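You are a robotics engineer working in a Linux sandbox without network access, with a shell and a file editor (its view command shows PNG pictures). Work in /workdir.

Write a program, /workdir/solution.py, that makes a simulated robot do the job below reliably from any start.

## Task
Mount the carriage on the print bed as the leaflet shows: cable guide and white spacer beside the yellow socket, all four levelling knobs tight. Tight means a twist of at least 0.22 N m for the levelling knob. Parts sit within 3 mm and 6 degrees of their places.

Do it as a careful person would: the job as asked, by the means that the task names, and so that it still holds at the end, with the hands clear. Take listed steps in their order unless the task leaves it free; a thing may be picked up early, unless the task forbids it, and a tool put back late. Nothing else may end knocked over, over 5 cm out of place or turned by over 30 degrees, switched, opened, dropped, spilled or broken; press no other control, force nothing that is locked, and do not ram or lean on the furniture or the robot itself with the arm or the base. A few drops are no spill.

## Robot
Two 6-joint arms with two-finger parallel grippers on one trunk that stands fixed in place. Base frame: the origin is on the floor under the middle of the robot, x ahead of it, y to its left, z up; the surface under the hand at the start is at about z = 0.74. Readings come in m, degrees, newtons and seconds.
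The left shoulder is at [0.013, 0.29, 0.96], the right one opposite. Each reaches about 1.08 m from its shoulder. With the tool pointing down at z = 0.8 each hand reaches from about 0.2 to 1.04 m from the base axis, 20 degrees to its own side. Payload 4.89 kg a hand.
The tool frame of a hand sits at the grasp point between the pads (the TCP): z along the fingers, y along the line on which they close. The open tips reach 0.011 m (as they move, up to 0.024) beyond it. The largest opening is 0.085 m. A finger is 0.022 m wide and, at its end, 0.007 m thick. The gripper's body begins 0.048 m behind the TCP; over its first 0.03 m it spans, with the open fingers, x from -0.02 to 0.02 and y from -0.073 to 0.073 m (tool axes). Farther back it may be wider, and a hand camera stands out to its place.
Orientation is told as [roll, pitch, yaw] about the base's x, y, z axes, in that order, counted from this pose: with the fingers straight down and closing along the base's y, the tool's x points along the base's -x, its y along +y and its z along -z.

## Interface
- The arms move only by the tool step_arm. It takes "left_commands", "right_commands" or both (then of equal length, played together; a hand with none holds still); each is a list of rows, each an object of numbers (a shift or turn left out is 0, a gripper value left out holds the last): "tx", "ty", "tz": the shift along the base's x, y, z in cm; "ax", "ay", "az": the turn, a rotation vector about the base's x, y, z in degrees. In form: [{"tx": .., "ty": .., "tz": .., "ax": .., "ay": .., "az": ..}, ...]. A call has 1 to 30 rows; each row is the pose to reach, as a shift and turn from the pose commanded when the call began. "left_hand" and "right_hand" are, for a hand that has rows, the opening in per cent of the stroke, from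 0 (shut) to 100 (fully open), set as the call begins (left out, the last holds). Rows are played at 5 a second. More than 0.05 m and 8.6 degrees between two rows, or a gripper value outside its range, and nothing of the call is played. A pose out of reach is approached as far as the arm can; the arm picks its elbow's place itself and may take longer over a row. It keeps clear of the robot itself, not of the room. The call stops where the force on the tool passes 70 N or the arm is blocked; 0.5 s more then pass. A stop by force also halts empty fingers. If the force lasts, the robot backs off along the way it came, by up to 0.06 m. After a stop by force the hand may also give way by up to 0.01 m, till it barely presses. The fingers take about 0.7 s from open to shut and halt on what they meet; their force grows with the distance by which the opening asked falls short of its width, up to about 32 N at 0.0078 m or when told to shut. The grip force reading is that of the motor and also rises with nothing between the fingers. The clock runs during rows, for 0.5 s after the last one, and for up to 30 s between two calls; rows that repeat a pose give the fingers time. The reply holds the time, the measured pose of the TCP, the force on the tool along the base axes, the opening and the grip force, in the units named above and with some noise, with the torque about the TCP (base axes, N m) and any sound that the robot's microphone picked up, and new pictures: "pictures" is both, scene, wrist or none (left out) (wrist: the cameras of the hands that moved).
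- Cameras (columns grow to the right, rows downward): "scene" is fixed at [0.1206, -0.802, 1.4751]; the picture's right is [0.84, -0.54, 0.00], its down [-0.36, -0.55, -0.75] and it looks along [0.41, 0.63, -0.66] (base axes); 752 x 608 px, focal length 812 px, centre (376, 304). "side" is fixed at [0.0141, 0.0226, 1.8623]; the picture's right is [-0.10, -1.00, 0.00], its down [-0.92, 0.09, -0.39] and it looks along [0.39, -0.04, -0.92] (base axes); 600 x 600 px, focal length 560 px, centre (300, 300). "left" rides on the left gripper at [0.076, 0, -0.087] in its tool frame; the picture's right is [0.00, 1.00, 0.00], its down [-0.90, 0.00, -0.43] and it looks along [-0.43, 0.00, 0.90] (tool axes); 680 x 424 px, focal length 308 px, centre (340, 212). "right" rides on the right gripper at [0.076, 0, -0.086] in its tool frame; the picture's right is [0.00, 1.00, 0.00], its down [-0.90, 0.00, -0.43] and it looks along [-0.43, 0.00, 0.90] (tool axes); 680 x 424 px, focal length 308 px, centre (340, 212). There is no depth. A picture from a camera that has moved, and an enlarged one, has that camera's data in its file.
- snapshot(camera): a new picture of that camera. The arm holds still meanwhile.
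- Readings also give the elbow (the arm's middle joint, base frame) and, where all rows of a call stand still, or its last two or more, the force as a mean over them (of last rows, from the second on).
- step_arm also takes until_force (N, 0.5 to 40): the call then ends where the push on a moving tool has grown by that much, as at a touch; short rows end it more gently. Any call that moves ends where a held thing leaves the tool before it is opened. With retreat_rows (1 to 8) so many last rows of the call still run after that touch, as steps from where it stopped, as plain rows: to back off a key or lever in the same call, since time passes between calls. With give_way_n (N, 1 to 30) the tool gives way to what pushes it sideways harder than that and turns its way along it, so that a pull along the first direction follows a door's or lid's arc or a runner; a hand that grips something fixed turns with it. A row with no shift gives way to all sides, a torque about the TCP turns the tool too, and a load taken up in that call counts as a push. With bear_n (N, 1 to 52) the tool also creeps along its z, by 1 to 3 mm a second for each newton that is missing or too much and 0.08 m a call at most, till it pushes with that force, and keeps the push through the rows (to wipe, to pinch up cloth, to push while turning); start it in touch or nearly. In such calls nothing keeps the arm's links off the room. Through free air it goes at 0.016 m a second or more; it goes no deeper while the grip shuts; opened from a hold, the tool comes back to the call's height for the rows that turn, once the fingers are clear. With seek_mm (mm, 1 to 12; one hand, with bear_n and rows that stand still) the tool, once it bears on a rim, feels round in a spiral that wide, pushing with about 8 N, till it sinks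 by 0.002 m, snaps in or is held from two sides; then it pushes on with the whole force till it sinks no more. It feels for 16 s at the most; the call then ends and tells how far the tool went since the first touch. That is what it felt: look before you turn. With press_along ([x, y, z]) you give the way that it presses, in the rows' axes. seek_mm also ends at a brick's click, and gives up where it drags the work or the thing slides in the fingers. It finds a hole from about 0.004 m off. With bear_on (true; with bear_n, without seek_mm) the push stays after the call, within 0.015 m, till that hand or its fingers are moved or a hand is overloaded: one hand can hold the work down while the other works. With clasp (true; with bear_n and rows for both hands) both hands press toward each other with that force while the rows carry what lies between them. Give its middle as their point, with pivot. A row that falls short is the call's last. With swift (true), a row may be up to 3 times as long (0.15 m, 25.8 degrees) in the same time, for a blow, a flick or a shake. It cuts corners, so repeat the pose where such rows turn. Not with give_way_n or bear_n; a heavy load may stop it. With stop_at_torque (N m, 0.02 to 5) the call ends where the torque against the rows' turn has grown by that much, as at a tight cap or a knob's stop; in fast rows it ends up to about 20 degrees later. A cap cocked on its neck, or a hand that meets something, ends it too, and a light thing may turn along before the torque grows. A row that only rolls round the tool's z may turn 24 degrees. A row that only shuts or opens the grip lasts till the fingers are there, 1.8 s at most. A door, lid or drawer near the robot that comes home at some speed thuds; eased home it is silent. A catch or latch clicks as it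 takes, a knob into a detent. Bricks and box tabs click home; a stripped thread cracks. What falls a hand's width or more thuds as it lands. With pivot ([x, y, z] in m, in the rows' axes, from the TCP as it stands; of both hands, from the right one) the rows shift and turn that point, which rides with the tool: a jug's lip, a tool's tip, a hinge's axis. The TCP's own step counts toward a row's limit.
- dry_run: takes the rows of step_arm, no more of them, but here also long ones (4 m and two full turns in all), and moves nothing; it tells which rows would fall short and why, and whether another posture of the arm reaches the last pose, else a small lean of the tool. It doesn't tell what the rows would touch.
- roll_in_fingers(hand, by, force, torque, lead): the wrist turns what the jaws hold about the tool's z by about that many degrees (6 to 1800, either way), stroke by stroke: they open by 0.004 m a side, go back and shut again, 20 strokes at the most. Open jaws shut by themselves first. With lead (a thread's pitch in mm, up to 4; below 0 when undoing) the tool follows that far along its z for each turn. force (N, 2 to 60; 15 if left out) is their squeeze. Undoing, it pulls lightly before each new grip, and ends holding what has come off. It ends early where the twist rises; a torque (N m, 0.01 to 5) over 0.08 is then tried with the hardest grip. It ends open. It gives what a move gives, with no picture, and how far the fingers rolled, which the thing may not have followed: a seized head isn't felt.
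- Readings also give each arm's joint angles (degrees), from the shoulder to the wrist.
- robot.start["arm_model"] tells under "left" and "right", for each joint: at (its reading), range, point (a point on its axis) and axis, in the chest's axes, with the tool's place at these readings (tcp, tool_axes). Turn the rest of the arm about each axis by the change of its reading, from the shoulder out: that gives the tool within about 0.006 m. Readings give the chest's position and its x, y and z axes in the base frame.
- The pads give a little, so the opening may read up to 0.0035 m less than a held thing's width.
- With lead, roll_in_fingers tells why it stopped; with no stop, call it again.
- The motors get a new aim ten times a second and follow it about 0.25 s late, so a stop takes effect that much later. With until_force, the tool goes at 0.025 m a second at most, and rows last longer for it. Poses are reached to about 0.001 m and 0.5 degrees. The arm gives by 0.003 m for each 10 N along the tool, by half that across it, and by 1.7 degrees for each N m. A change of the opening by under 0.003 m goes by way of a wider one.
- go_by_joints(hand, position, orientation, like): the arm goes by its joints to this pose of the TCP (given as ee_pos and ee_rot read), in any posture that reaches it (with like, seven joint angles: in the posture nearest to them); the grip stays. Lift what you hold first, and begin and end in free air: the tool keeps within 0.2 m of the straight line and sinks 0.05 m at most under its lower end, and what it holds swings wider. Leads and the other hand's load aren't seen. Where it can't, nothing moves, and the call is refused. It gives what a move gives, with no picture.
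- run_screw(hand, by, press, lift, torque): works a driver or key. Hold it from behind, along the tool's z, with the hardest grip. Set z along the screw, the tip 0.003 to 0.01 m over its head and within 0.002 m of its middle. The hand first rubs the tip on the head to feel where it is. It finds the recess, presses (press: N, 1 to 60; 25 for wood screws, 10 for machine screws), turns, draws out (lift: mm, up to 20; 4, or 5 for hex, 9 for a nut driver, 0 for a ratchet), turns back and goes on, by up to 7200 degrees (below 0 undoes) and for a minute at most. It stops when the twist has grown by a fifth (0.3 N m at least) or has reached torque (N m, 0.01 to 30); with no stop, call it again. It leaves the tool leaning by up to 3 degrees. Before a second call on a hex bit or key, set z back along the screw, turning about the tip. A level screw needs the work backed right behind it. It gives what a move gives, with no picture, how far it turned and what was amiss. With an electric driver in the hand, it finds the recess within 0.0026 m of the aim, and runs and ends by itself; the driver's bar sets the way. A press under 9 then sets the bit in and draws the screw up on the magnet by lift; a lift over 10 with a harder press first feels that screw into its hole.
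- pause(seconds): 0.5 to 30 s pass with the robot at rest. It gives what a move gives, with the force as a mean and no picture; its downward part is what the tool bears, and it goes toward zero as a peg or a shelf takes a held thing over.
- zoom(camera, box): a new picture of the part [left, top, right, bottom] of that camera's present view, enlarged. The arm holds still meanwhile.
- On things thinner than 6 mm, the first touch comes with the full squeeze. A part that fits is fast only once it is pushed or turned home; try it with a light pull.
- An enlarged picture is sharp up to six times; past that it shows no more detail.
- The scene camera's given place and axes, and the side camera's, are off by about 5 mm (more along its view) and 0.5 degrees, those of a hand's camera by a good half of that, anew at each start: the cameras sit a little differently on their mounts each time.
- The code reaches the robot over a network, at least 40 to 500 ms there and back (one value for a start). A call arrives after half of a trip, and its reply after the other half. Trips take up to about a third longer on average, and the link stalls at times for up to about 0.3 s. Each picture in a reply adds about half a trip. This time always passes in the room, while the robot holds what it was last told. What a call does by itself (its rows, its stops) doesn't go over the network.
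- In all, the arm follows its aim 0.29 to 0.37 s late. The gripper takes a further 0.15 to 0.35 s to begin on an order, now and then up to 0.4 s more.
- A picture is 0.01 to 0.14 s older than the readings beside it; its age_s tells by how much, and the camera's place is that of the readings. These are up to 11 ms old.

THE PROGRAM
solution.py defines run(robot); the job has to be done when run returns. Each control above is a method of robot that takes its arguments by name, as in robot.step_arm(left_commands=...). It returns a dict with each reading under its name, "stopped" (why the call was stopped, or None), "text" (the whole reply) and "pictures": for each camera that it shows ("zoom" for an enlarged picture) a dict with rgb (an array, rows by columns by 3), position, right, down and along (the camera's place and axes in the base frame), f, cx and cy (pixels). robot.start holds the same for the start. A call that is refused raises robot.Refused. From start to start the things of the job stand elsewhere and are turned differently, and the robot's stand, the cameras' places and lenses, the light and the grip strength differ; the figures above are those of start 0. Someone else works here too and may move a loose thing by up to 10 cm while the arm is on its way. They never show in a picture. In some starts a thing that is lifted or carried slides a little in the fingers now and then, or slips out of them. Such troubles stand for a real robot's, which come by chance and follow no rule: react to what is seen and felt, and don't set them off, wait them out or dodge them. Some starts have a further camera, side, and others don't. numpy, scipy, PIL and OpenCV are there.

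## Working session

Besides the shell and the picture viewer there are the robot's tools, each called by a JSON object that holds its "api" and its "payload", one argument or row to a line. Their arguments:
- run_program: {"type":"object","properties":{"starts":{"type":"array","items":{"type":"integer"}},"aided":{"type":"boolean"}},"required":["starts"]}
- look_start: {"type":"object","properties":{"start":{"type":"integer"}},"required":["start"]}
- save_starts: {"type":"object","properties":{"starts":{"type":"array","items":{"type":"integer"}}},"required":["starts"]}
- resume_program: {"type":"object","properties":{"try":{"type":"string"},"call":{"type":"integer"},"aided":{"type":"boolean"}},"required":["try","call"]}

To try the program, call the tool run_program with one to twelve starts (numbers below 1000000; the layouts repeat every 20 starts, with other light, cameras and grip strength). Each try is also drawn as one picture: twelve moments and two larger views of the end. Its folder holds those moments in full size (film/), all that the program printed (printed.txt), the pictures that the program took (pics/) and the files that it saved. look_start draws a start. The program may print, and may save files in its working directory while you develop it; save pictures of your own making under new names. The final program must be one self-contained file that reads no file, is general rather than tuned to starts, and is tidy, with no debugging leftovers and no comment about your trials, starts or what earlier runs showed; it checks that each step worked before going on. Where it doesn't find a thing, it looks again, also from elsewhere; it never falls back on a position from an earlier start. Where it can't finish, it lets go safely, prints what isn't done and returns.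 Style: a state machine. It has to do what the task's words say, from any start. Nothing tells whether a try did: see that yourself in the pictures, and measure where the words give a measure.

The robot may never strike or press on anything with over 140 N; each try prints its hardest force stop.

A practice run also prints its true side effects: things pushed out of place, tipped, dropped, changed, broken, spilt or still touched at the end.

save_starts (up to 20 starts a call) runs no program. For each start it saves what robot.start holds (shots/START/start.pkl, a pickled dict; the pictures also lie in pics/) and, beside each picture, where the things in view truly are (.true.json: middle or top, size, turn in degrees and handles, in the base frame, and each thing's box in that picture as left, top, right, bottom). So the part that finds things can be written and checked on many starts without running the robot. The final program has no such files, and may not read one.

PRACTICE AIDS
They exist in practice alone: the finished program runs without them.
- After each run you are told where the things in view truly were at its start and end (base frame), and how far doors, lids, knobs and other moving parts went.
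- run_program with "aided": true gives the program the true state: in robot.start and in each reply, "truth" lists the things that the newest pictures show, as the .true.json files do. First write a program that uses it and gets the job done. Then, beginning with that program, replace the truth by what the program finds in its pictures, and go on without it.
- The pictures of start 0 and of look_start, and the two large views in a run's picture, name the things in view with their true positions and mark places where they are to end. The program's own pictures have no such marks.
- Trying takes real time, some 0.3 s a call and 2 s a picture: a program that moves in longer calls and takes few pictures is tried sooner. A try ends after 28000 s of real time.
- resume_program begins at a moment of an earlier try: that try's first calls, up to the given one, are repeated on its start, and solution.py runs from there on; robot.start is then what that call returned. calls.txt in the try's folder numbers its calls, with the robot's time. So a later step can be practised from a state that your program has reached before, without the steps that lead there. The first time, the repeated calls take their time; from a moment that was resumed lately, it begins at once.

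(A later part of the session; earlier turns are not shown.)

```bash
cd /workdir; sed -n 1,420p src/e_job.py
```

```text
# ---------------------------------------------------------------- the job

# Viewpoints are (x, y, height over the table, yaw, pitch). All but the first lie round the bed's
# middle, and their y and yaw are those for the right hand.
OVERVIEWS = tuple((500, y, 390, 0, pitch) for y in (-100, 150, -350) for pitch in (20, -12))
LEAFLET_VIEWS = ((40, -30, 360, 0, -12), (0, -180, 380, 0, -15), (0, 120, 380, 0, -15))
BED_VIEWS = ((30, 0, 260, 0, 8), (40, -50, 260, 45, 8))
CALIBRATION_VIEWS = ((70, -100, 210, 0, 22), (90, 30, 190, 80, 10), (-70, -60, 100, 90, 0), (-60, 80, 210, 0, -18),
                     (60, 70, 100, 0, 0), (80, -30, 190, -80, 10), (40, -80, 100, -90, 0))
SURVEYS = (((30, -330, 320, 0, 25), (30, -330, 320, 0, 0)),
           ((30, -80, 320, 0, 25), (30, -80, 320, 0, 0)),
           ((-40, -400, 320, 60, 20), (150, -250, 320, -50, 15)),
           ((30, 220, 320, 0, 25), (30, 220, 320, 0, 0)))

SNUG_TORQUE, TIGHT_TORQUE, TIGHT_PROOFS = 0.1, 0.29, 3
TROUBLES_PER_STEP, INSERT_TRIES = 8, 4


class State(Enum):
    RISE = auto()
    FIND_BED = auto()
    FIND_LEAFLET = auto()
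    MEASURE_BED = auto()
    RECHECK = auto()
    CHOOSE = auto()
    SURVEY = auto()
    APPROACH = auto()
    GRASP = auto()
    CARRY = auto()
    REGRIP = auto()
    INSERT = auto()
    CHECK = auto()
    TIGHTEN = auto()
    INSPECT = auto()
    RECOVER = auto()
    WITHDRAW = auto()
    END = auto()


class Job:
    """The state machine; each state has a method of its name, which gives the next state."""

    def __init__(self, robot):
        self.robot = robot
        self.left, self.right = Hand(robot, "left"), Hand(robot, "right")
        self.hand = self.right
        self.scene = Scene()
        self.tight = []
        self.part = None
        self.troubles, self.misses, self.failed_grasps = 0, 0, []

    def run(self):
        state = State.RISE
        while state is not State.END:
            log('STATE', state.name, self.step)  #D
            try:
                state = getattr(self, state.name.lower())()
            except (Trouble, self.robot.Refused) as trouble:
                print(f"Trouble in {state.name}: {trouble}")
                log(f"Trouble in {state.name}: {trouble}")  #D
                state = self.after_trouble(state)
        self.report()

    def after_trouble(self, state):
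        """Recover while tries are left, then give up; keep trying a little longer to put a load down."""
        self.troubles += 1
        if state is not State.WITHDRAW:
            return State.RECOVER if self.troubles <= TROUBLES_PER_STEP else State.WITHDRAW
        return State.WITHDRAW if self.hand.load and self.troubles <= TROUBLES_PER_STEP + 3 else State.END

    def report(self):
        undone = [f"{step} is not mounted" for step in STEPS if step not in self.scene.done]
        undone += [f"{step} is not tight" for step in self.scene.done if self.needs_tightening(step)]
        print("Not done: " + "; ".join(undone) if undone else "The carriage is mounted and all four knobs are tight.")

    def needs_tightening(self, step):
        return step.kind is THE_KNOB and step not in self.tight

    @property
    def step(self):
        """The first step that is not finished."""
        return next((step for step in STEPS if step not in self.scene.done or self.needs_tightening(step)), None)

    def step_finished(self):
        self.troubles, self.failed_grasps = 0, []
        return State.CHOOSE

    # ------------------------------------------------------------ moving about

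    def travel(self, goal, opening=None):
        route = route_to(self.scene, self.hand, goal)
        if route is None:
            raise Trouble(f"the {self.hand.side} hand finds no clear way")
        self.hand.go(*route, opening=opening)

    def park(self):
        hand = self.hand
        self.travel(np.r_[hand.shoulder[:2] + [330, 90 * hand.outward], self.scene.level + 410, 0, 0, 0])

    def use(self, hand):
        if hand is not self.hand:
            self.park()
            self.hand = hand

    def hand_for(self, place):
        return self.left if place[1] > self.scene.bed.place[1] + 150 else self.right

    def views_from(self, viewpoints, centre, points=None):
        """Pictures from those of the viewpoints that the hand can get to."""
        hand, mirror = self.hand, -self.hand.outward
        for x, y, height, yaw, pitch in viewpoints:
            stance = np.r_[centre[0] + x, centre[1] + mirror * y, self.scene.level + height, mirror * yaw, pitch, 0]
            if route := route_to(self.scene, hand, hand.within_reach(stance)):
                hand.go(*route, opening=FULL_OPENING)
                yield hand.look(points)

    def calibrate_camera(self):
        """Learn how the camera sits on the hand from views of the bed."""
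        hand, scene = self.hand, self.scene
        if hand.bed_height is None:
            views = list(self.views_from(CALIBRATION_VIEWS, scene.bed.place, apply(scene.bed.frame, LINE_POINTS)))
            result = calibrate(views, scene.bed.frame) if len(views) >= 5 else None
            if result is None:
                raise Trouble("the views of the bed disagree")
            scene.bed.frame, hand.mount_error = result
            hand.bed_height = scene.bed.place[2]
        scene.bed.frame[2, 3] = hand.bed_height

    def update_bed(self, near):
        """See from near this stance where exactly the bed stands now."""
        hand = self.hand
        for stance in bed_viewpoints(self.scene, hand, near)[:4]:
            self.travel(stance)
            if self.scene.note_bed(hand.look(), [hand.carried] if hand.load else []):
                return
        raise Trouble("the bed is not where it was")

    def measure_load(self):
        """See how the part sits in the fingers; it is taken to have slid only if that fits clearly better."""
        hand = self.hand
        part, axes = hand.carried, frame_at(yaw=hand.stance[3])[:3, :3]
        view = hand.look(part.skin)
        turn = 0 if part.kind.is_round else 1
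        slid, slid_fit = refine(view, part, (4, 1, 4, 0, 8, turn), axes, coarsest=4)
        level = part.at(frame_at(*(on_sight(view.eye, slid.middle, part.middle[2]) - part.middle)) @ part.frame)
        steady, steady_fit = max((refine(view, start, (1.5, 0.7, 0.4, 0, 0.5, turn), axes, coarsest=coarsest)
                                  for start, coarsest in ((part, 2), (level, 0.5))), key=lambda fit: fit[1])
        log_load(hand, view, steady, steady_fit, slid, slid_fit)  #D
        if max(steady_fit, slid_fit) < 0.15:
            raise Trouble(f"the {part.kind.name} is not seen in the fingers")
        hand.load = part.at(inv(view.hand) @ (slid if slid_fit > steady_fit + 0.05 else steady).frame)

    def set_down(self):
        """Put the load down at a free place or, if the hand gets to none, right where it is."""
        hand, scene = self.hand, self.scene
        for plan in islice(rests(scene, hand, hand.load, hand.width), 20):
            if route := route_to(scene, hand, raised(plan.stance, 15)):
                hand.go(*route)
                break
        lowest = hand.carried.skin[:, 2].min()
        hand.feel(raised(hand.stance, scene.level - lowest - 3))
        log('set down', hand.stance, stance_of(hand.carried.frame))  #D
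        scene.loose.append(hand.carried)
        hand.release(hand.width + GRASP_ROOM)

    # ------------------------------------------------------------ the states

    def rise(self):
        for hand in (self.left, self.right):
            hand.go(raised(hand.stance, max(0.0, TABLE_GUESS + 400 - hand.stance[2])))
        self.hand = self.left
        return State.FIND_BED

    def find_bed(self):
        scene, known = self.scene, self.scene.bed
        self.use(self.right)
        pattern, centre, half = BED_PATTERN, np.array([600, 0, scene.level + BED_THICKNESS]), 500
        if scene.done:
            pattern, centre, half = replace(BED_PATTERN, enough=0.55), known.place, 130
        for view in self.views_from(OVERVIEWS, (0, 0)):
            if found := search(view, pattern, centre, half):
                frame = found[0][0]
                log('bed pattern', stance_of(frame), found[0][1])  #D
                break
        else:
            raise Trouble("the bed is nowhere to be seen")
        if scene.done:
            frame = frame @ frame_at(yaw=90 * round((yaw_of(known.frame) - yaw_of(frame)) / 90))
        scene.bed = Thing(BED, frame)
        return State.FIND_LEAFLET

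    def find_leaflet(self):
        scene = self.scene
        for view in self.views_from(LEAFLET_VIEWS, scene.bed.place):
            if found := search(view, LEAFLET_PATTERN, scene.bed.place + [260, 0, -BED_THICKNESS], 200):
                scene.leaflet = Thing(LEAFLET, found[0][0] @ frame_at(pitch=-LEAFLET_SLOPE))
                log('leaflet', stance_of(scene.leaflet.frame), found[0][1])  #D
                break
        return State.MEASURE_BED

    def measure_bed(self):
        """Find the bed's exact place and, while nothing is mounted, which way its socket lies."""
        scene = self.scene
        if self.hand.bed_height:
            self.calibrate_camera()
        surround = apply(scene.bed.frame, 1.3 * LINE_POINTS)
        for view in self.views_from(BED_VIEWS + CALIBRATION_VIEWS, scene.bed.place, surround):
            frame, agreeing = fit_bed(view, scene.bed.frame, sink=0 if self.hand.bed_height else 10)
            log('bed found', stance_of(frame), len(agreeing), firmness(agreeing))  #D
            if firmness(agreeing) >= 15 and (scene.done or (frame := turned_to_socket(view, frame)) is not None):
                scene.bed.frame = frame
                self.calibrate_camera()
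                return State.RECHECK if self.troubles else State.CHOOSE
        raise Trouble("the bed's line or its socket is not seen")

    def recheck(self):
        """After a trouble, the part may be on its stud all the same."""
        step = self.step
        if step and step not in self.scene.done:
            if self.in_place(step, rest_height(step), self.hand.look(self.scene.seated(step).skin)):
                self.scene.done.append(step)
        return State.CHOOSE

    def choose(self):
        step = self.step
        if step is None:
            return State.INSPECT
        if step in self.scene.done:
            return State.TIGHTEN
        seat = self.scene.seated(step)
        parts = [part for part in self.scene.loose if part.kind is step.kind]
        self.part = min(parts, key=lambda part: apart(part, seat) + 10 * tilt_of(part.frame), default=None)
        return State.APPROACH if self.part else State.SURVEY

    def survey(self):
        scene, kind = self.scene, self.step.kind
        self.use(self.left if kind is THE_CARRIAGE else self.right)
        self.calibrate_camera()
        for viewpoints in SURVEYS:
            views = list(self.views_from(viewpoints, scene.bed.place))
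            centre = self.hand.stance[:2]
            scene.note_trays(views, centre, 250)
            for view in views:
                scene.note_parts(view, centre, 330)
            if any(part.kind is kind for part in scene.loose):
                return State.CHOOSE
        raise Trouble(f"no {kind.name} is to be seen")

    def approach(self):
        """Look at the part from close by, as it may have been moved."""
        scene, part = self.scene, self.part
        self.use(self.hand_for(part.place))
        self.calibrate_camera()
        plan = self.best_grasp()
        self.travel(self.hand.within_reach(shifted(plan.stance, 90 * frame_at(*plan.stance)[:3, 2])), plan.opening)
        seen = scene.note_parts(self.hand.look(), part.middle[:2], 130)
        self.part = next((other for other in seen if other.kind is part.kind and apart(other, part) < 14), None)
        if self.part is None:
            raise Trouble(f"the {part.kind.name} is not where it was")
        return State.GRASP

    def best_grasp(self):
        """The best grasp with which the part can be mounted or, failing that, put down more handily."""
        hand, scene = self.hand, self.scene
        for ways_on in (partial(mounts, step=self.step), partial(rests, upright=True), rests):
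            for plan in islice(grasps(scene, hand, self.part, self.failed_grasps), 16):
                load, width = held_as(self.part, plan.stance), plan.opening - GRASP_ROOM
                if any(ways_on(scene, hand, load, width)) and route_to(scene, hand, plan.stance):
                    return plan
        raise Trouble(f"there is no room to grip the {self.part.kind.name}")

    def grasp(self):
        hand, part = self.hand, self.part
        plan = self.best_grasp()
        log('grasp', plan.stance, plan.opening)  #D
        across = frame_at(*plan.stance)[:3, 1]
        above = shifted(plan.stance, 22 * (UP - across[2] * across))
        self.travel(above, plan.opening)
        seen, agreement = refine(hand.look(part.skin), part, (2, 2, 0, 0, 0, 3 * part.shows_yaw))
        log('still there', seen.middle - part.middle, agreement)  #D
        if agreement < 0.24 or apart(seen, part) > 2.5:
            raise Trouble(f"the {part.kind.name} is not where it was")
        hand.settle(above, 0.9)
        self.failed_grasps.append(plan.stance)
        hand.feel(plan.stance)
        if hand.stance[2] - plan.stance[2] > 3.5:
            raise Trouble(f"the fingers met something beside the {part.kind.name}")
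        hand.grip(0)
        log('shut', hand.width, hand.stance - plan.stance, hand.reading('grasp_force'))  #D
        if not -3.5 < hand.width - (plan.opening - GRASP_ROOM) < 1.5:
            hand.grip(plan.opening)
            raise Trouble(f"the fingers did not close on the {part.kind.name} as they should")
        self.failed_grasps.pop()
        load = held_as(part, plan.stance)
        miss = apply(inv(hand.frame), plan.stance[:3])
        hand.load = load.at(frame_at(miss[0], 0, miss[2]) @ load.frame)
        self.misses = 0
        self.scene.loose.remove(part)
        return State.CARRY

    def best_mount(self):
        hand, step = self.hand, self.step
        plans = mounts(self.scene, hand, hand.load, hand.width, step)
        return next((plan for plan in islice(plans, 12) if route_to(self.scene, hand, plan.stance)), None)

    def carry(self):
        """Bring the part near its stud, and measure both the bed and the part."""
        plan = self.best_mount()
        if plan is None:
            return State.REGRIP
        self.update_bed(over_stud(self.step, plan, OVER_STUDS))
        self.measure_load()
        return State.INSERT

    def regrip(self):
        """Put the part down where it is free all round, to take it anew."""
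        self.set_down()
        self.troubles += 1
        return State.CHOOSE if self.troubles <= TROUBLES_PER_STEP else State.WITHDRAW

    def insert(self):
        hand, step = self.hand, self.step
        plan = self.best_mount()
        if plan is None:
            return State.REGRIP
        entry, touch = over_stud(step, plan, 4), over_stud(step, plan, 0)
        self.travel(entry)
        hand.settle(entry, 0.6, apply(hand.load.frame, [(x, y, 0) for x, y, *_ in step.kind.shape.holes]))
        bottom = raised(plan.stance, 0 if plan.drop else -2)
        hand.feel(bottom, force=8 if step.kind.is_round else 4)
        log('insert', plan.stance, plan.opening, plan.drop, 'left', hand.stance[2] - plan.stance[2], 'of', entry[2] - plan.stance[2], 'off', apply(inv(self.scene.seated(step).frame), hand.carried.place), hand.reading('ft_force'))  #D
        on_top = abs(hand.stance[2] - touch[2]) < 6
        as_expected = abs(hand.stance[2] - touch[2]) < 1.8
        if on_top and self.misses + as_expected > (step.kind is THE_CARRIAGE):
            hand.seek()
            log('seek', hand.stance - plan.stance)  #D
        if touch[2] - 6 > hand.stance[2] > plan.stance[2] + 2.5:
            hand.feel(raised(hand.stance, bottom[2] - hand.stance[2]), force=10)
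            log('push', hand.stance - plan.stance)  #D
        if hand.stance[2] < plan.stance[2] + 2.5:
            hand.release(plan.opening)
            return State.CHECK
        if 1.8 < abs(hand.stance[2] - touch[2]) < 6:
            hand.correct_load_height(touch[2] - hand.stance[2])
        self.misses += 1
        if self.misses >= INSERT_TRIES:
            raise Trouble(f"the {step.kind.name} does not go onto its stud")
        return State.CARRY

    def in_place(self, step, height, view):
        """Does the picture show the part on its stud at this height?"""
        scene = self.scene
        expected = scene.seated(Step(step.kind, (*step.seat[:2], height)))
        others = [thing for thing in scene.landmarks if apart(thing, expected) > 1 or thing.shape is not expected.shape]
        part, agreement = refine(view, expected, (1.5, 1.5, 0, 0, 0, 0 if step.kind.is_round else 4), others=others)
        miss = stance_of(inv(expected.frame) @ part.frame)
        log('in place', step, miss[:4], agreement)  #D
        return agreement > 0.21 and norm(miss[:2]) < 2.2 and abs(miss[3]) < 5

    def check(self):
        hand, step = self.hand, self.step
        for height in (55, 40):
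            hand.go(hand.within_reach(raised(hand.stance, height)))
            self.scene.note_bed(hand.look(), [self.scene.seated(step)])
            if self.in_place(step, rest_height(step), hand.look(self.scene.seated(step).skin)):
                self.scene.done.append(step)
                return self.step_finished()
        raise Trouble(f"{step} is not in its place")

    def tighten(self):
        hand, scene, step = self.hand, self.scene, self.step
        self.update_bed(hand.stance)
        for sweep in sweeps(scene, hand, step):
            route = route_to(scene, hand, raised(sweep[0], THREAD_LENGTH + 20))
            if route and hand.reaches([*route, *sweep]):
                break
        else:
            raise Trouble("there is no room to turn the knob")
        log('sweep', sweep[0], sweep[-1][3])  #D
        hand.go(*route, opening=KNOB_OPENING)
        hand.settle(route[-1], 0.7)
        hand.feel(raised(sweep[0], THREAD_LENGTH))
        self.screw_down(sweep[0][3], sweep[-1][3])
        self.update_bed(hand.within_reach(raised(hand.stance, 55)))
        if not self.in_place(step, KNOB_SEAT, hand.look(scene.seated(step).skin)):
            raise Trouble(f"{step} has not gone down")
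        self.tight.append(step)
        return self.step_finished()

    def screw_down(self, first_yaw, last_yaw):
        """Run the knob down with a light grip, then pull it tight with the hardest one.

        A single reading of the torque is noisy, so the knob has to stand the full torque several times.
        """
        hand, turned, proofs = self.hand, 0.0, 0
        while turned < 1.5 * 360 * THREAD_LENGTH / THREAD_PITCH:
            start = hand.stance[3]
            snug = hand.twist(last_yaw - start, 35, lead=THREAD_PITCH, stop_at_torque=SNUG_TORQUE)
            turned += max(start - hand.stance[3], 120)
            log('stroke', turned, snug, hand.stance, hand.width, hand.reading('ft_force'), hand.reading('ft_torque'))  #D
            hand.twist(first_yaw - hand.stance[3], KNOB_OPENING)
            if snug:
                hand.grip(0)
                torques = []  #D
                while proofs < TIGHT_PROOFS and first_yaw - hand.stance[3] < 68:
                    proofs += hand.wring(-6) >= TIGHT_TORQUE
                    torques.append(hand.reading('ft_torque')[2])  #D
                log('pull', proofs, np.array(torques), hand.width, hand.reading('grasp_force'), hand.reading('ft_force'))  #D
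                hand.grip(KNOB_OPENING)
                if proofs == TIGHT_PROOFS:
                    return
                hand.twist(first_yaw - hand.stance[3], KNOB_OPENING)
        raise Trouble("the knob does not get tight")

    def inspect(self):
        """A last look at the whole."""
        scene = self.scene
        for view in self.views_from(BED_VIEWS, scene.bed.place, apply(scene.bed.frame, 1.1 * LINE_POINTS)):
```

```bash
cd /workdir; sed -n 420,449p src/e_job.py; cat src/d_scene.py
```

```text
        for view in self.views_from(BED_VIEWS, scene.bed.place, apply(scene.bed.frame, 1.1 * LINE_POINTS)):
            scene.note_bed(view)
            doubtful = [step for step in STEPS if step.kind in (THE_CARRIAGE, THE_KNOB)
                        and not self.in_place(step, step.seat[2], view)]
            if not doubtful:
                return State.WITHDRAW
        print("The last look did not confirm " + ", ".join(map(str, doubtful)))
        return State.WITHDRAW

    def let_go(self):
        hand = self.hand
        if hand.load:
            hand.grip(0)
            self.set_down()
        hand.go(lifted(self.scene, hand, hand.stance))

    def recover(self):
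        """Empty the hand, forget where the loose things were and look at everything anew."""
        self.let_go()
        self.scene.loose = []
        return State.FIND_BED

    def withdraw(self):
        self.let_go()
        self.park()
        return State.END


def run(robot):
    Job(robot).run()


# ---------------------------------------------------------------- the parts and the leaflet's steps

@dataclass(frozen=True)
class Grip:
    """A way to hold a part: across this width, at this point of it, with the hand at these yaws to it."""
    width: float
    centre: tuple
    yaws: tuple
    price: float = 0.0


@dataclass(frozen=True, eq=False)
class Pose:
    """How a part may rest on a floor, and the yaws to its pattern at which that is tried in a picture."""
    frame: np.ndarray
    yaws: tuple = (0,)
    doubt: float = 0.0      # by how much it has to fit better than the upright pose


@dataclass(frozen=True, eq=False)
class Kind:
    name: str
    shape: Shape
    pattern: Pattern
    poses: tuple               # the first is upright
    turns: tuple               # turns about its own z that leave it as it was
    grips: tuple
    either_end_up: bool = False
    heights: tuple = (2,)      # over the table, where it is looked for
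    least_fit: float = 0.12

    @property
    def is_round(self):
        return len(self.turns) > 2


@dataclass(eq=False)
class Part(Thing):
    kind: Kind

    @property
    def shows_yaw(self):
        return not self.kind.is_round or abs(self.frame[2, 2]) < 0.7

    @property
    def leans(self):
        return abs(wrap(tilt_of(self.frame), 90)) > 0.1


@dataclass(frozen=True)
class Step:
    kind: Kind
    seat: tuple       # in the bed's frame

    def __str__(self):
        return f"the {self.kind.name} at {self.seat[:2]} mm on the bed"


def spacer_kind(name, shape, pattern):
    lying = Pose(frame_at(z=8, pitch=90) @ frame_at(z=-shape.height / 2), tuple(range(0, 180, 30)))
    grip = Grip(16, (0, 0, 8), ALL_ROUND)
    return Kind(name, shape, pattern, (UPRIGHT, lying), ALL_ROUND, (grip,), either_end_up=True)


ALL_ROUND = tuple(range(0, 360, 15))
UPRIGHT = Pose(np.eye(4))
GUIDE_POSES = (Pose(frame_at(y=-11.5), (0, 180)),
               Pose(frame_at(0, -7.5, 34, roll=-90), ()),
               *(Pose(frame_at(z=12, pitch=pitch) @ frame_at(0, -11.5, -7.5), (0, 180), 0.06) for pitch in (90, -90)),
               Pose(frame_at(0, -11.5, 15, pitch=180), (0, 180), 0.06))
KNOB_POSES = (UPRIGHT, Pose(frame_at(-9.4, 0, 19.7, pitch=90), ()), Pose(frame_at(z=15, pitch=180), doubt=0.02))
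THE_GUIDE = Kind("cable guide", GUIDE, GUIDE_PATTERN, GUIDE_POSES, (0,),
                 (Grip(24, (0, 24, 8.5), (90, -90)), Grip(20, (0, 24, 9.5), (0, 180), price=3)))
THE_WHITE = spacer_kind("white spacer", WHITE_SPACER, WHITE_PATTERN)
THE_ORANGE = spacer_kind("orange spacer", ORANGE_SPACER, ORANGE_PATTERN)
THE_CARRIAGE = Kind("carriage", CARRIAGE, CARRIAGE_PATTERN, (UPRIGHT,), (0, 180), (Grip(20, (0, 0, 11.5), (90, -90)),),
                    heights=(2, 20, 38), least_fit=0.25)
THE_KNOB = Kind("levelling knob", KNOB, KNOB_PATTERN, KNOB_POSES, ALL_ROUND, (Grip(39.5, (0, 0, 8), ALL_ROUND),))
KINDS = (THE_CARRIAGE, THE_KNOB, THE_GUIDE, THE_ORANGE, THE_WHITE)      # each masks those after it

STEPS = (Step(THE_GUIDE, (*STUDS[0], 0)),
         Step(THE_WHITE, (*STUDS[0], GUIDE.prisms[0].high)),
         *(Step(THE_ORANGE, (*STUDS[i], 0)) for i in (1, 3, 2)),
         Step(THE_CARRIAGE, (0, 0, CARRIAGE_SEAT)),
         *(Step(THE_KNOB, (*STUDS[i], KNOB_SEAT)) for i in (0, 2, 1, 3)))


def apart(first, second):
    return norm((first.middle - second.middle)[:2])


# ---------------------------------------------------------------- what is known of the table

GOOD_FIT = 0.33


def fit_quality(fit):
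    return fit[1]


def refit(view, part):
    """The part slid onto its edges in the view, in the ways that its pose leaves free, and the agreement."""
    lean = 3 * part.leans
    return refine(view, part, (5, 5, lean, lean, lean, 12 * part.shows_yaw), coarsest=4)


class Scene:
    def __init__(self):
        self.bed = self.leaflet = None
        self.trays, self.loose, self.done = [], [], []

    @property
    def level(self):
        return self.bed.place[2] - BED_THICKNESS if self.bed else TABLE_GUESS

    def seated(self, step):
        return Part(step.kind.shape, self.bed.frame @ frame_at(*step.seat), step.kind)

    @property
    def landmarks(self):
        """The leaflet, the socket and what is mounted: things that hide others or look like them."""
        socket = Thing(Shape((SOCKET,)), self.bed.frame)
        return [thing for thing in (self.leaflet, socket, *map(self.seated, self.done)) if thing]

    def obstacles(self, but=None):
        things = (Thing(TABLE, frame_at(z=self.level)), self.bed, self.leaflet, *self.trays, *self.loose,
                  *(self.seated(step) for step in self.done if step is not but))
        return Obstacles([thing for thing in things if thing and thing is not but])

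    def resting(self, view, frame):
        """A frame found in the view, moved along the line of sight onto whatever bears it."""
        floors = [(self.seated(step), prism) for step in self.done if step.kind is THE_CARRIAGE
                  for prism in CARRIAGE.prisms[:3]]
        floors += [(self.bed, BED.prisms[0]), *((tray, TRAY.prisms[1]) for tray in self.trays)]
        for thing, prism in floors:
            place = on_sight(view.eye, frame[:3, 3], thing.place[2] + prism.high)
            if prism.side_distance(apply(inv(thing.frame), place)) < 0:
                return frame_at(*place, yaw_of(frame))
        return frame_at(*on_sight(view.eye, frame[:3, 3], self.level), yaw_of(frame))

    def identify(self, view, kind, frame):
        """The part in that one of its poses which fits the picture best, and the agreement."""
        floor, fits = self.resting(view, frame), []
        for pose in kind.poses:
            for yaw in pose.yaws:
                part, agreement = refit(view, Part(kind.shape, floor @ frame_at(yaw=yaw) @ pose.frame, kind))
                fits.append((part, agreement - pose.doubt))
            if kind.either_end_up and fits[0][1] > GOOD_FIT:
                break
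        part, agreement = max(fits, key=fit_quality)
        log('   poses', kind.name, np.array([fit[1] for fit in fits])) if not kind.either_end_up else None  #D
        if kind is THE_CARRIAGE and agreement < 0.45 or kind is THE_KNOB and agreement < GOOD_FIT:
            for rise in (5, 20, 35):
                spread = (8, 8, 12, 8, 8, 5 * part.shows_yaw)
                leaning, leaning_agreement = refine(view, part.along_sight(view.eye, rise), spread, coarsest=8)
                log('   leaning', kind.name, stance_of(leaning.frame), agreement, leaning_agreement)  #D
                fits.append((leaning, leaning_agreement - 0.07))
        return max(fits, key=fit_quality)

    def candidates(self, view, kind, centre, half, known):
        """Parts of a kind that the view may show round a place, each with its agreement, the best first."""
        fits = [refit(view, part) for part in self.loose
                if part.kind is kind and norm(part.middle[:2] - centre) < half]
        # From some sides a spacer that lies looks like one that stands, so what is known counts for more.
        fits = [(part, agreement + 0.1 * kind.either_end_up) for part, agreement in fits if agreement > GOOD_FIT]
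        for height in kind.heights:
            matches = search(view, kind.pattern, np.r_[centre, self.level + height], half, known)
            fits += [self.identify(view, kind, frame) for frame, _ in matches]
            if any(agreement > GOOD_FIT for _, agreement in fits):
                break
        return sorted(fits, key=fit_quality, reverse=True)

    def note_trays(self, views, centre, half):
        found = [match for view in views for match in search(view, TRAY_PATTERN, np.r_[centre, self.level], half)]
        fresh = []
        for frame, _ in sorted(found, key=lambda match: -match[1]):
            tray = Thing(TRAY, frame)
            if all(apart(tray, other) > 200 for other in (self.bed, *fresh)):
                fresh.append(tray)
        self.trays = fresh + [tray for tray in self.trays if all(apart(tray, other) > 200 for other in fresh)]
        log('trays', [stance_of(t.frame)[:4] for t in self.trays])  #D

    def note_parts(self, view, centre, half):
        """Bring the trays' edges and the loose parts round a place up to date; gives the parts seen."""
        self.trays = [refine(view, tray, (3, 3, 0, 0, 0, 1), others=self.loose, tint=not_wood)[0]
                      for tray in self.trays]
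        log('   trays', [stance_of(t.frame)[:4] for t in self.trays])  #D
        wanted = {step.kind for step in STEPS if step not in self.done}
        seen = []
        for kind in (kind for kind in KINDS if kind in wanted):
            known = [thing for thing in self.landmarks + seen if thing.shape is not CARRIAGE or kind is THE_WHITE]
            for part, agreement in self.candidates(view, kind, centre, half, known):
                is_new = all(apart(part, other) > part.shape.span for other in seen if other.kind is kind)
                if is_new and agreement > kind.least_fit:
                    seen.append(part)
                    log('   seen', kind.name, part.middle, round(yaw_of(part.frame)), round(tilt_of(part.frame)), agreement)  #D
        self.loose = seen + [part for part in self.loose if all(other.distance(part.middle) > 6 for other in seen)]
        return seen

    def note_bed(self, view, others=()):
        """Bring the bed's frame up to date; tells whether the view fixed it. A wider search needs more proof."""
        fits = []
        for spans, doubt in (((2.5, 1.5), 0), ((6, 3, 1.5), 4), ((15, 6, 3, 1.5), 9)):
            frame, agreeing = fit_bed(view, self.bed.frame, [*self.landmarks, *others], spans)
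            firm = firmness(agreeing) - doubt
            fits.append((frame, len(agreeing) + firm, len(agreeing) >= 45 and firm >= 6))
        frame, _, is_fixed = max(fits, key=fit_quality)
        log('bed', [fit[1] for fit in fits], is_fixed, (stance_of(frame) - stance_of(self.bed.frame))[:4])  #D
        if is_fixed:
            self.bed = self.bed.at(frame)
        return is_fixed


# ---------------------------------------------------------------- planning

GRASP_ROOM = 8.0      # how much wider than the part the fingers come down
OVER_STUDS = 14.0     # how far over the studs' tops things are carried
KNOB_OPENING = 50.0
MOST_TILT = 66.0      # of the hand


@dataclass(frozen=True, eq=False)
class Plan:
    """Where the hand takes or leaves a part, with the fingers' opening there."""
    stance: np.ndarray
    opening: float
    drop: float = 0.0      # how far the part sinks by itself once it is let go


def cheapest(offers, surcharge):
    """The plans of (price, plan) offers, by price plus surcharge; a surcharge of None rules a plan out."""
    heap = [(price, False, index) for index, (price, _) in enumerate(offers)]
    heapq.heapify(heap)
    while heap:
        price, complete, index = heapq.heappop(heap)
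        if complete:
            yield offers[index][1]
        elif (extra := surcharge(offers[index][1])) is not None:
            heapq.heappush(heap, (price + extra, True, index))


def held_as(part, stance):
    """The part in the frame of a hand that has gripped it from this stance."""
    frame = inv(frame_at(*stance)) @ part.frame
    if part.kind.either_end_up and frame[2, 2] < 0:
        frame = frame @ frame_at(z=part.shape.height, pitch=180)
    return part.at(frame)


def grip_frames(part, grip):
    """Frames at the grip's centre, with y along the line on which the fingers close and x level."""
    for yaw in grip.yaws:
        x, y, z = part.frame[:3, :3] @ heading(yaw + 90)
        if abs(z) < (0.45 if part.leans else 0.01):
            yield frame_at(*apply(part.frame, grip.centre), np.degrees(np.arctan2(-x, y)), 0, np.degrees(np.arcsin(z)))


def grasps(scene, hand, part, failed):
    """Ways to take a part that keep clear of everything else, one for each direction, the best first.

    The tilt that a part needs to come upright is shared between taking it and leaving it.
    """
    offers = []
    for grip in part.kind.grips:
        for frame, pitch in product(grip_frames(part, grip), (0, 10, -10, 20, -20, 30, -30, 35, -35)):
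            stance = hand.stance_for(frame @ frame_at(pitch=pitch) @ frame_at(z=finger_length(grip.width)))
            price = (grip.price + (pitch ** 2 + tilt_of(held_as(part, stance).frame) ** 2) / 200 + abs(stance[3]) / 200
                     + 3 * sum(abs(stance[3] - other[3]) < 25 for other in failed))
            for depth, offset in product((4, 2, 0.5, -1), (0, -3, 3, -6, 6)):
                plan = Plan(shifted(stance, frame[:3, :3] @ (offset, 0, -depth)), grip.width + GRASP_ROOM)
                offers.append((price - depth / 3 + abs(offset) / 6, plan))
    others, itself, directions = scene.obstacles(but=part), Obstacles([part]), set()

    def surcharge(plan):
        if tuple(plan.stance[3:]) in directions or not hand.may_reach(plan.stance):
            return None
        opened, shut = hand.body(plan.stance, plan.opening), hand.body(plan.stance, plan.opening - GRASP_ROOM)
        gap = min(others.gap(*opened, shut[0]), itself.gap(*opened))
        return max(0.0, 3.5 - gap) + 10 * (gap < 1.2) if gap > 0 else None

    for plan in cheapest(offers, surcharge):
        if tuple(plan.stance[3:]) not in directions:
            directions.add(tuple(plan.stance[3:]))
            yield plan


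def rests(scene, hand, load, width, upright=False):
    """Ways to put a load down where it is free all round, upright or on end; the best first."""
    offers, parts = [], [*scene.loose, *map(scene.seated, scene.done)]
    floors = [scene.bed.frame, *(tray.frame @ frame_at(z=TRAY_FLOOR) for tray in scene.trays)]
    for floor, x, y in product(floors, (0, -55, 55), (0, -55, 55)):
        spot = floor @ frame_at(x, y)
        room = min([60, *(part.distance(spot[:3, 3] + 12 * UP) for part in parts)])
        spot_price = norm((spot - floors[0])[:3, 3]) / 100 + (abs(x) + abs(y)) / 50 - room / 4
        for pose, yaw in product(load.kind.poses[:1 if upright else 2], range(0, 360, 45)):
            frame = spot @ frame_at(yaw=yaw) @ pose.frame @ inv(load.frame)
            if tilt_of(frame) < MOST_TILT:
                stance = hand.stance_for(frame)
                price = spot_price + tilt_of(pose.frame) + abs(stance[3] - hand.pan(stance)[0]) / 50
                offers += [(price + 3 * drop, Plan(raised(stance, drop), width + GRASP_ROOM, drop))
                           for drop in (0, 3, 9)]
    obstacles = scene.obstacles()

    def surcharge(plan):
        free = (hand.may_reach(plan.stance) and obstacles.gap(*hand.body(plan.stance, plan.opening)) > 0
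                and obstacles.gap(held_at(load, raised(plan.stance, 3))) > 2)
        return 0.0 if free else None

    return cheapest(offers, surcharge)


def line_in_sight(scene, hand, stance, load):
    """How firmly a picture from this stance would fix the bed."""
    things = [*scene.landmarks, Thing(fingers(40), frame_at(*stance)), *([held_at(load, stance)] if load else [])]
    inner, outer = (hand.would_see(stance, apply(scene.bed.frame, LINE_POINTS + side * LINE_NORMALS), things)
                    for side in (-2.5, 2.5))
    return firmness(inner & outer)


def rest_height(step):
    """How high over the bed a part comes to rest when it is slid onto its stud."""
    return step.seat[2] + (THREAD_LENGTH if step.kind is THE_KNOB else 0)


def over_stud(step, plan, gap):
    return raised(plan.stance, STUD_TOP + gap - rest_height(step) - plan.drop)


def mounts(scene, hand, load, width, step):
    """Ways to put a load onto its stud, the best first."""
    if tilt_of(load.frame) > MOST_TILT:
        return iter(())
    offers = []
    for turn, (drop, room) in product(step.kind.turns, ((0, 7), (0, 4), (2, 7), (4, 7), (6, 7))):
        rest = scene.bed.frame @ frame_at(*step.seat[:2], rest_height(step) + drop, turn)
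        stance = hand.stance_for(rest @ inv(load.frame))
        price = abs(stance[3] - hand.stance[3]) / 100 + 0.8 * drop + (7 - room) / 3
        offers.append((price, Plan(stance, width + room, drop)))
    obstacles = scene.obstacles()

    def surcharge(plan):
        over = over_stud(step, plan, OVER_STUDS)
        if not (hand.may_reach(plan.stance) and hand.may_reach(over)):
            return None
        gap = obstacles.gap(*hand.body(plan.stance, plan.opening))
        return max(0.0, 3 - gap) + max(0, 25 - line_in_sight(scene, hand, over, load)) / 10 if gap > 0 else None

    return cheapest(offers, surcharge)


def bed_viewpoints(scene, hand, near):
    """Stances near the one given from which the bed is seen past the load, the best first."""
    obstacles = scene.obstacles()
    stances = [shifted(near, 0.3 * abs(ahead) * UP + ahead * heading(near[3])) for ahead in (-30, -60, 40, -90, 80)]
    free = [stance for stance in stances if hand.may_reach(stance) and obstacles.gap(*hand.solids(stance)) > 6]
    log('viewpoints', [line_in_sight(scene, hand, stance, hand.load) for stance in [near, *free]])  #D
    return sorted([near, *free], key=lambda stance: -min(line_in_sight(scene, hand, stance, hand.load), 20))


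def sweeps(scene, hand, step):
    """Runs of stances, in the order of turning, through which the hand can screw a knob down; the longest first."""
    knob = scene.seated(step)
    middle = np.r_[knob.place + (4 + finger_length(40)) * UP, 0, 0, 0]
    stances = [middle + [0, 0, 0, hand.pan(middle)[0] - 24 * turn, 0, 0] for turn in range(-6, 7)]
    obstacles = scene.obstacles(but=step)
    free = [hand.may_reach(stance) and obstacles.gap(*hand.body(stance, KNOB_OPENING)) > 2 for stance in stances]
    for count in range(len(stances), 3, -1):
        for first in range(len(stances) - count + 1):
            if all(free[first:first + count]):
                yield stances[first:first + count]


def lifted(scene, hand, stance):
    """The stance, raised till the hand and its load pass over everything but the leaflet."""
    lowest = min(thing.skin[:, 2].min() for thing in hand.solids(stance))
    return raised(stance, max(0.0, scene.level + BED_THICKNESS + STUD_TOP + OVER_STUDS - lowest))


def route_to(scene, hand, goal):
    """Stances that lead up, across and down to the goal, clear of everything."""
    start, end = lifted(scene, hand, hand.stance), lifted(scene, hand, goal)
    obstacles = scene.obstacles()
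    margin = min(7.0, *(obstacles.gap(*hand.solids(stance)) - 1 for stance in (start, end)))
    for back, up in ((0, 0), (0, 30), (80, 30), (-80, 30), (160, 60), (0, 150), (100, 150), (0, 300), (150, 300)):
        detour = [hand.within_reach(shifted(stance, [-back, 0, up])) for stance in (start, end) if up]
        route = [start, *detour, end]
        if (all(obstacles.gap(*hand.solids(stance)) > margin for stance in along(route, shift=15))
                and hand.reaches([*route, goal])):
            log('route', (back, up), goal) if up else None  #D
            return [*route, goal]
    return None
```

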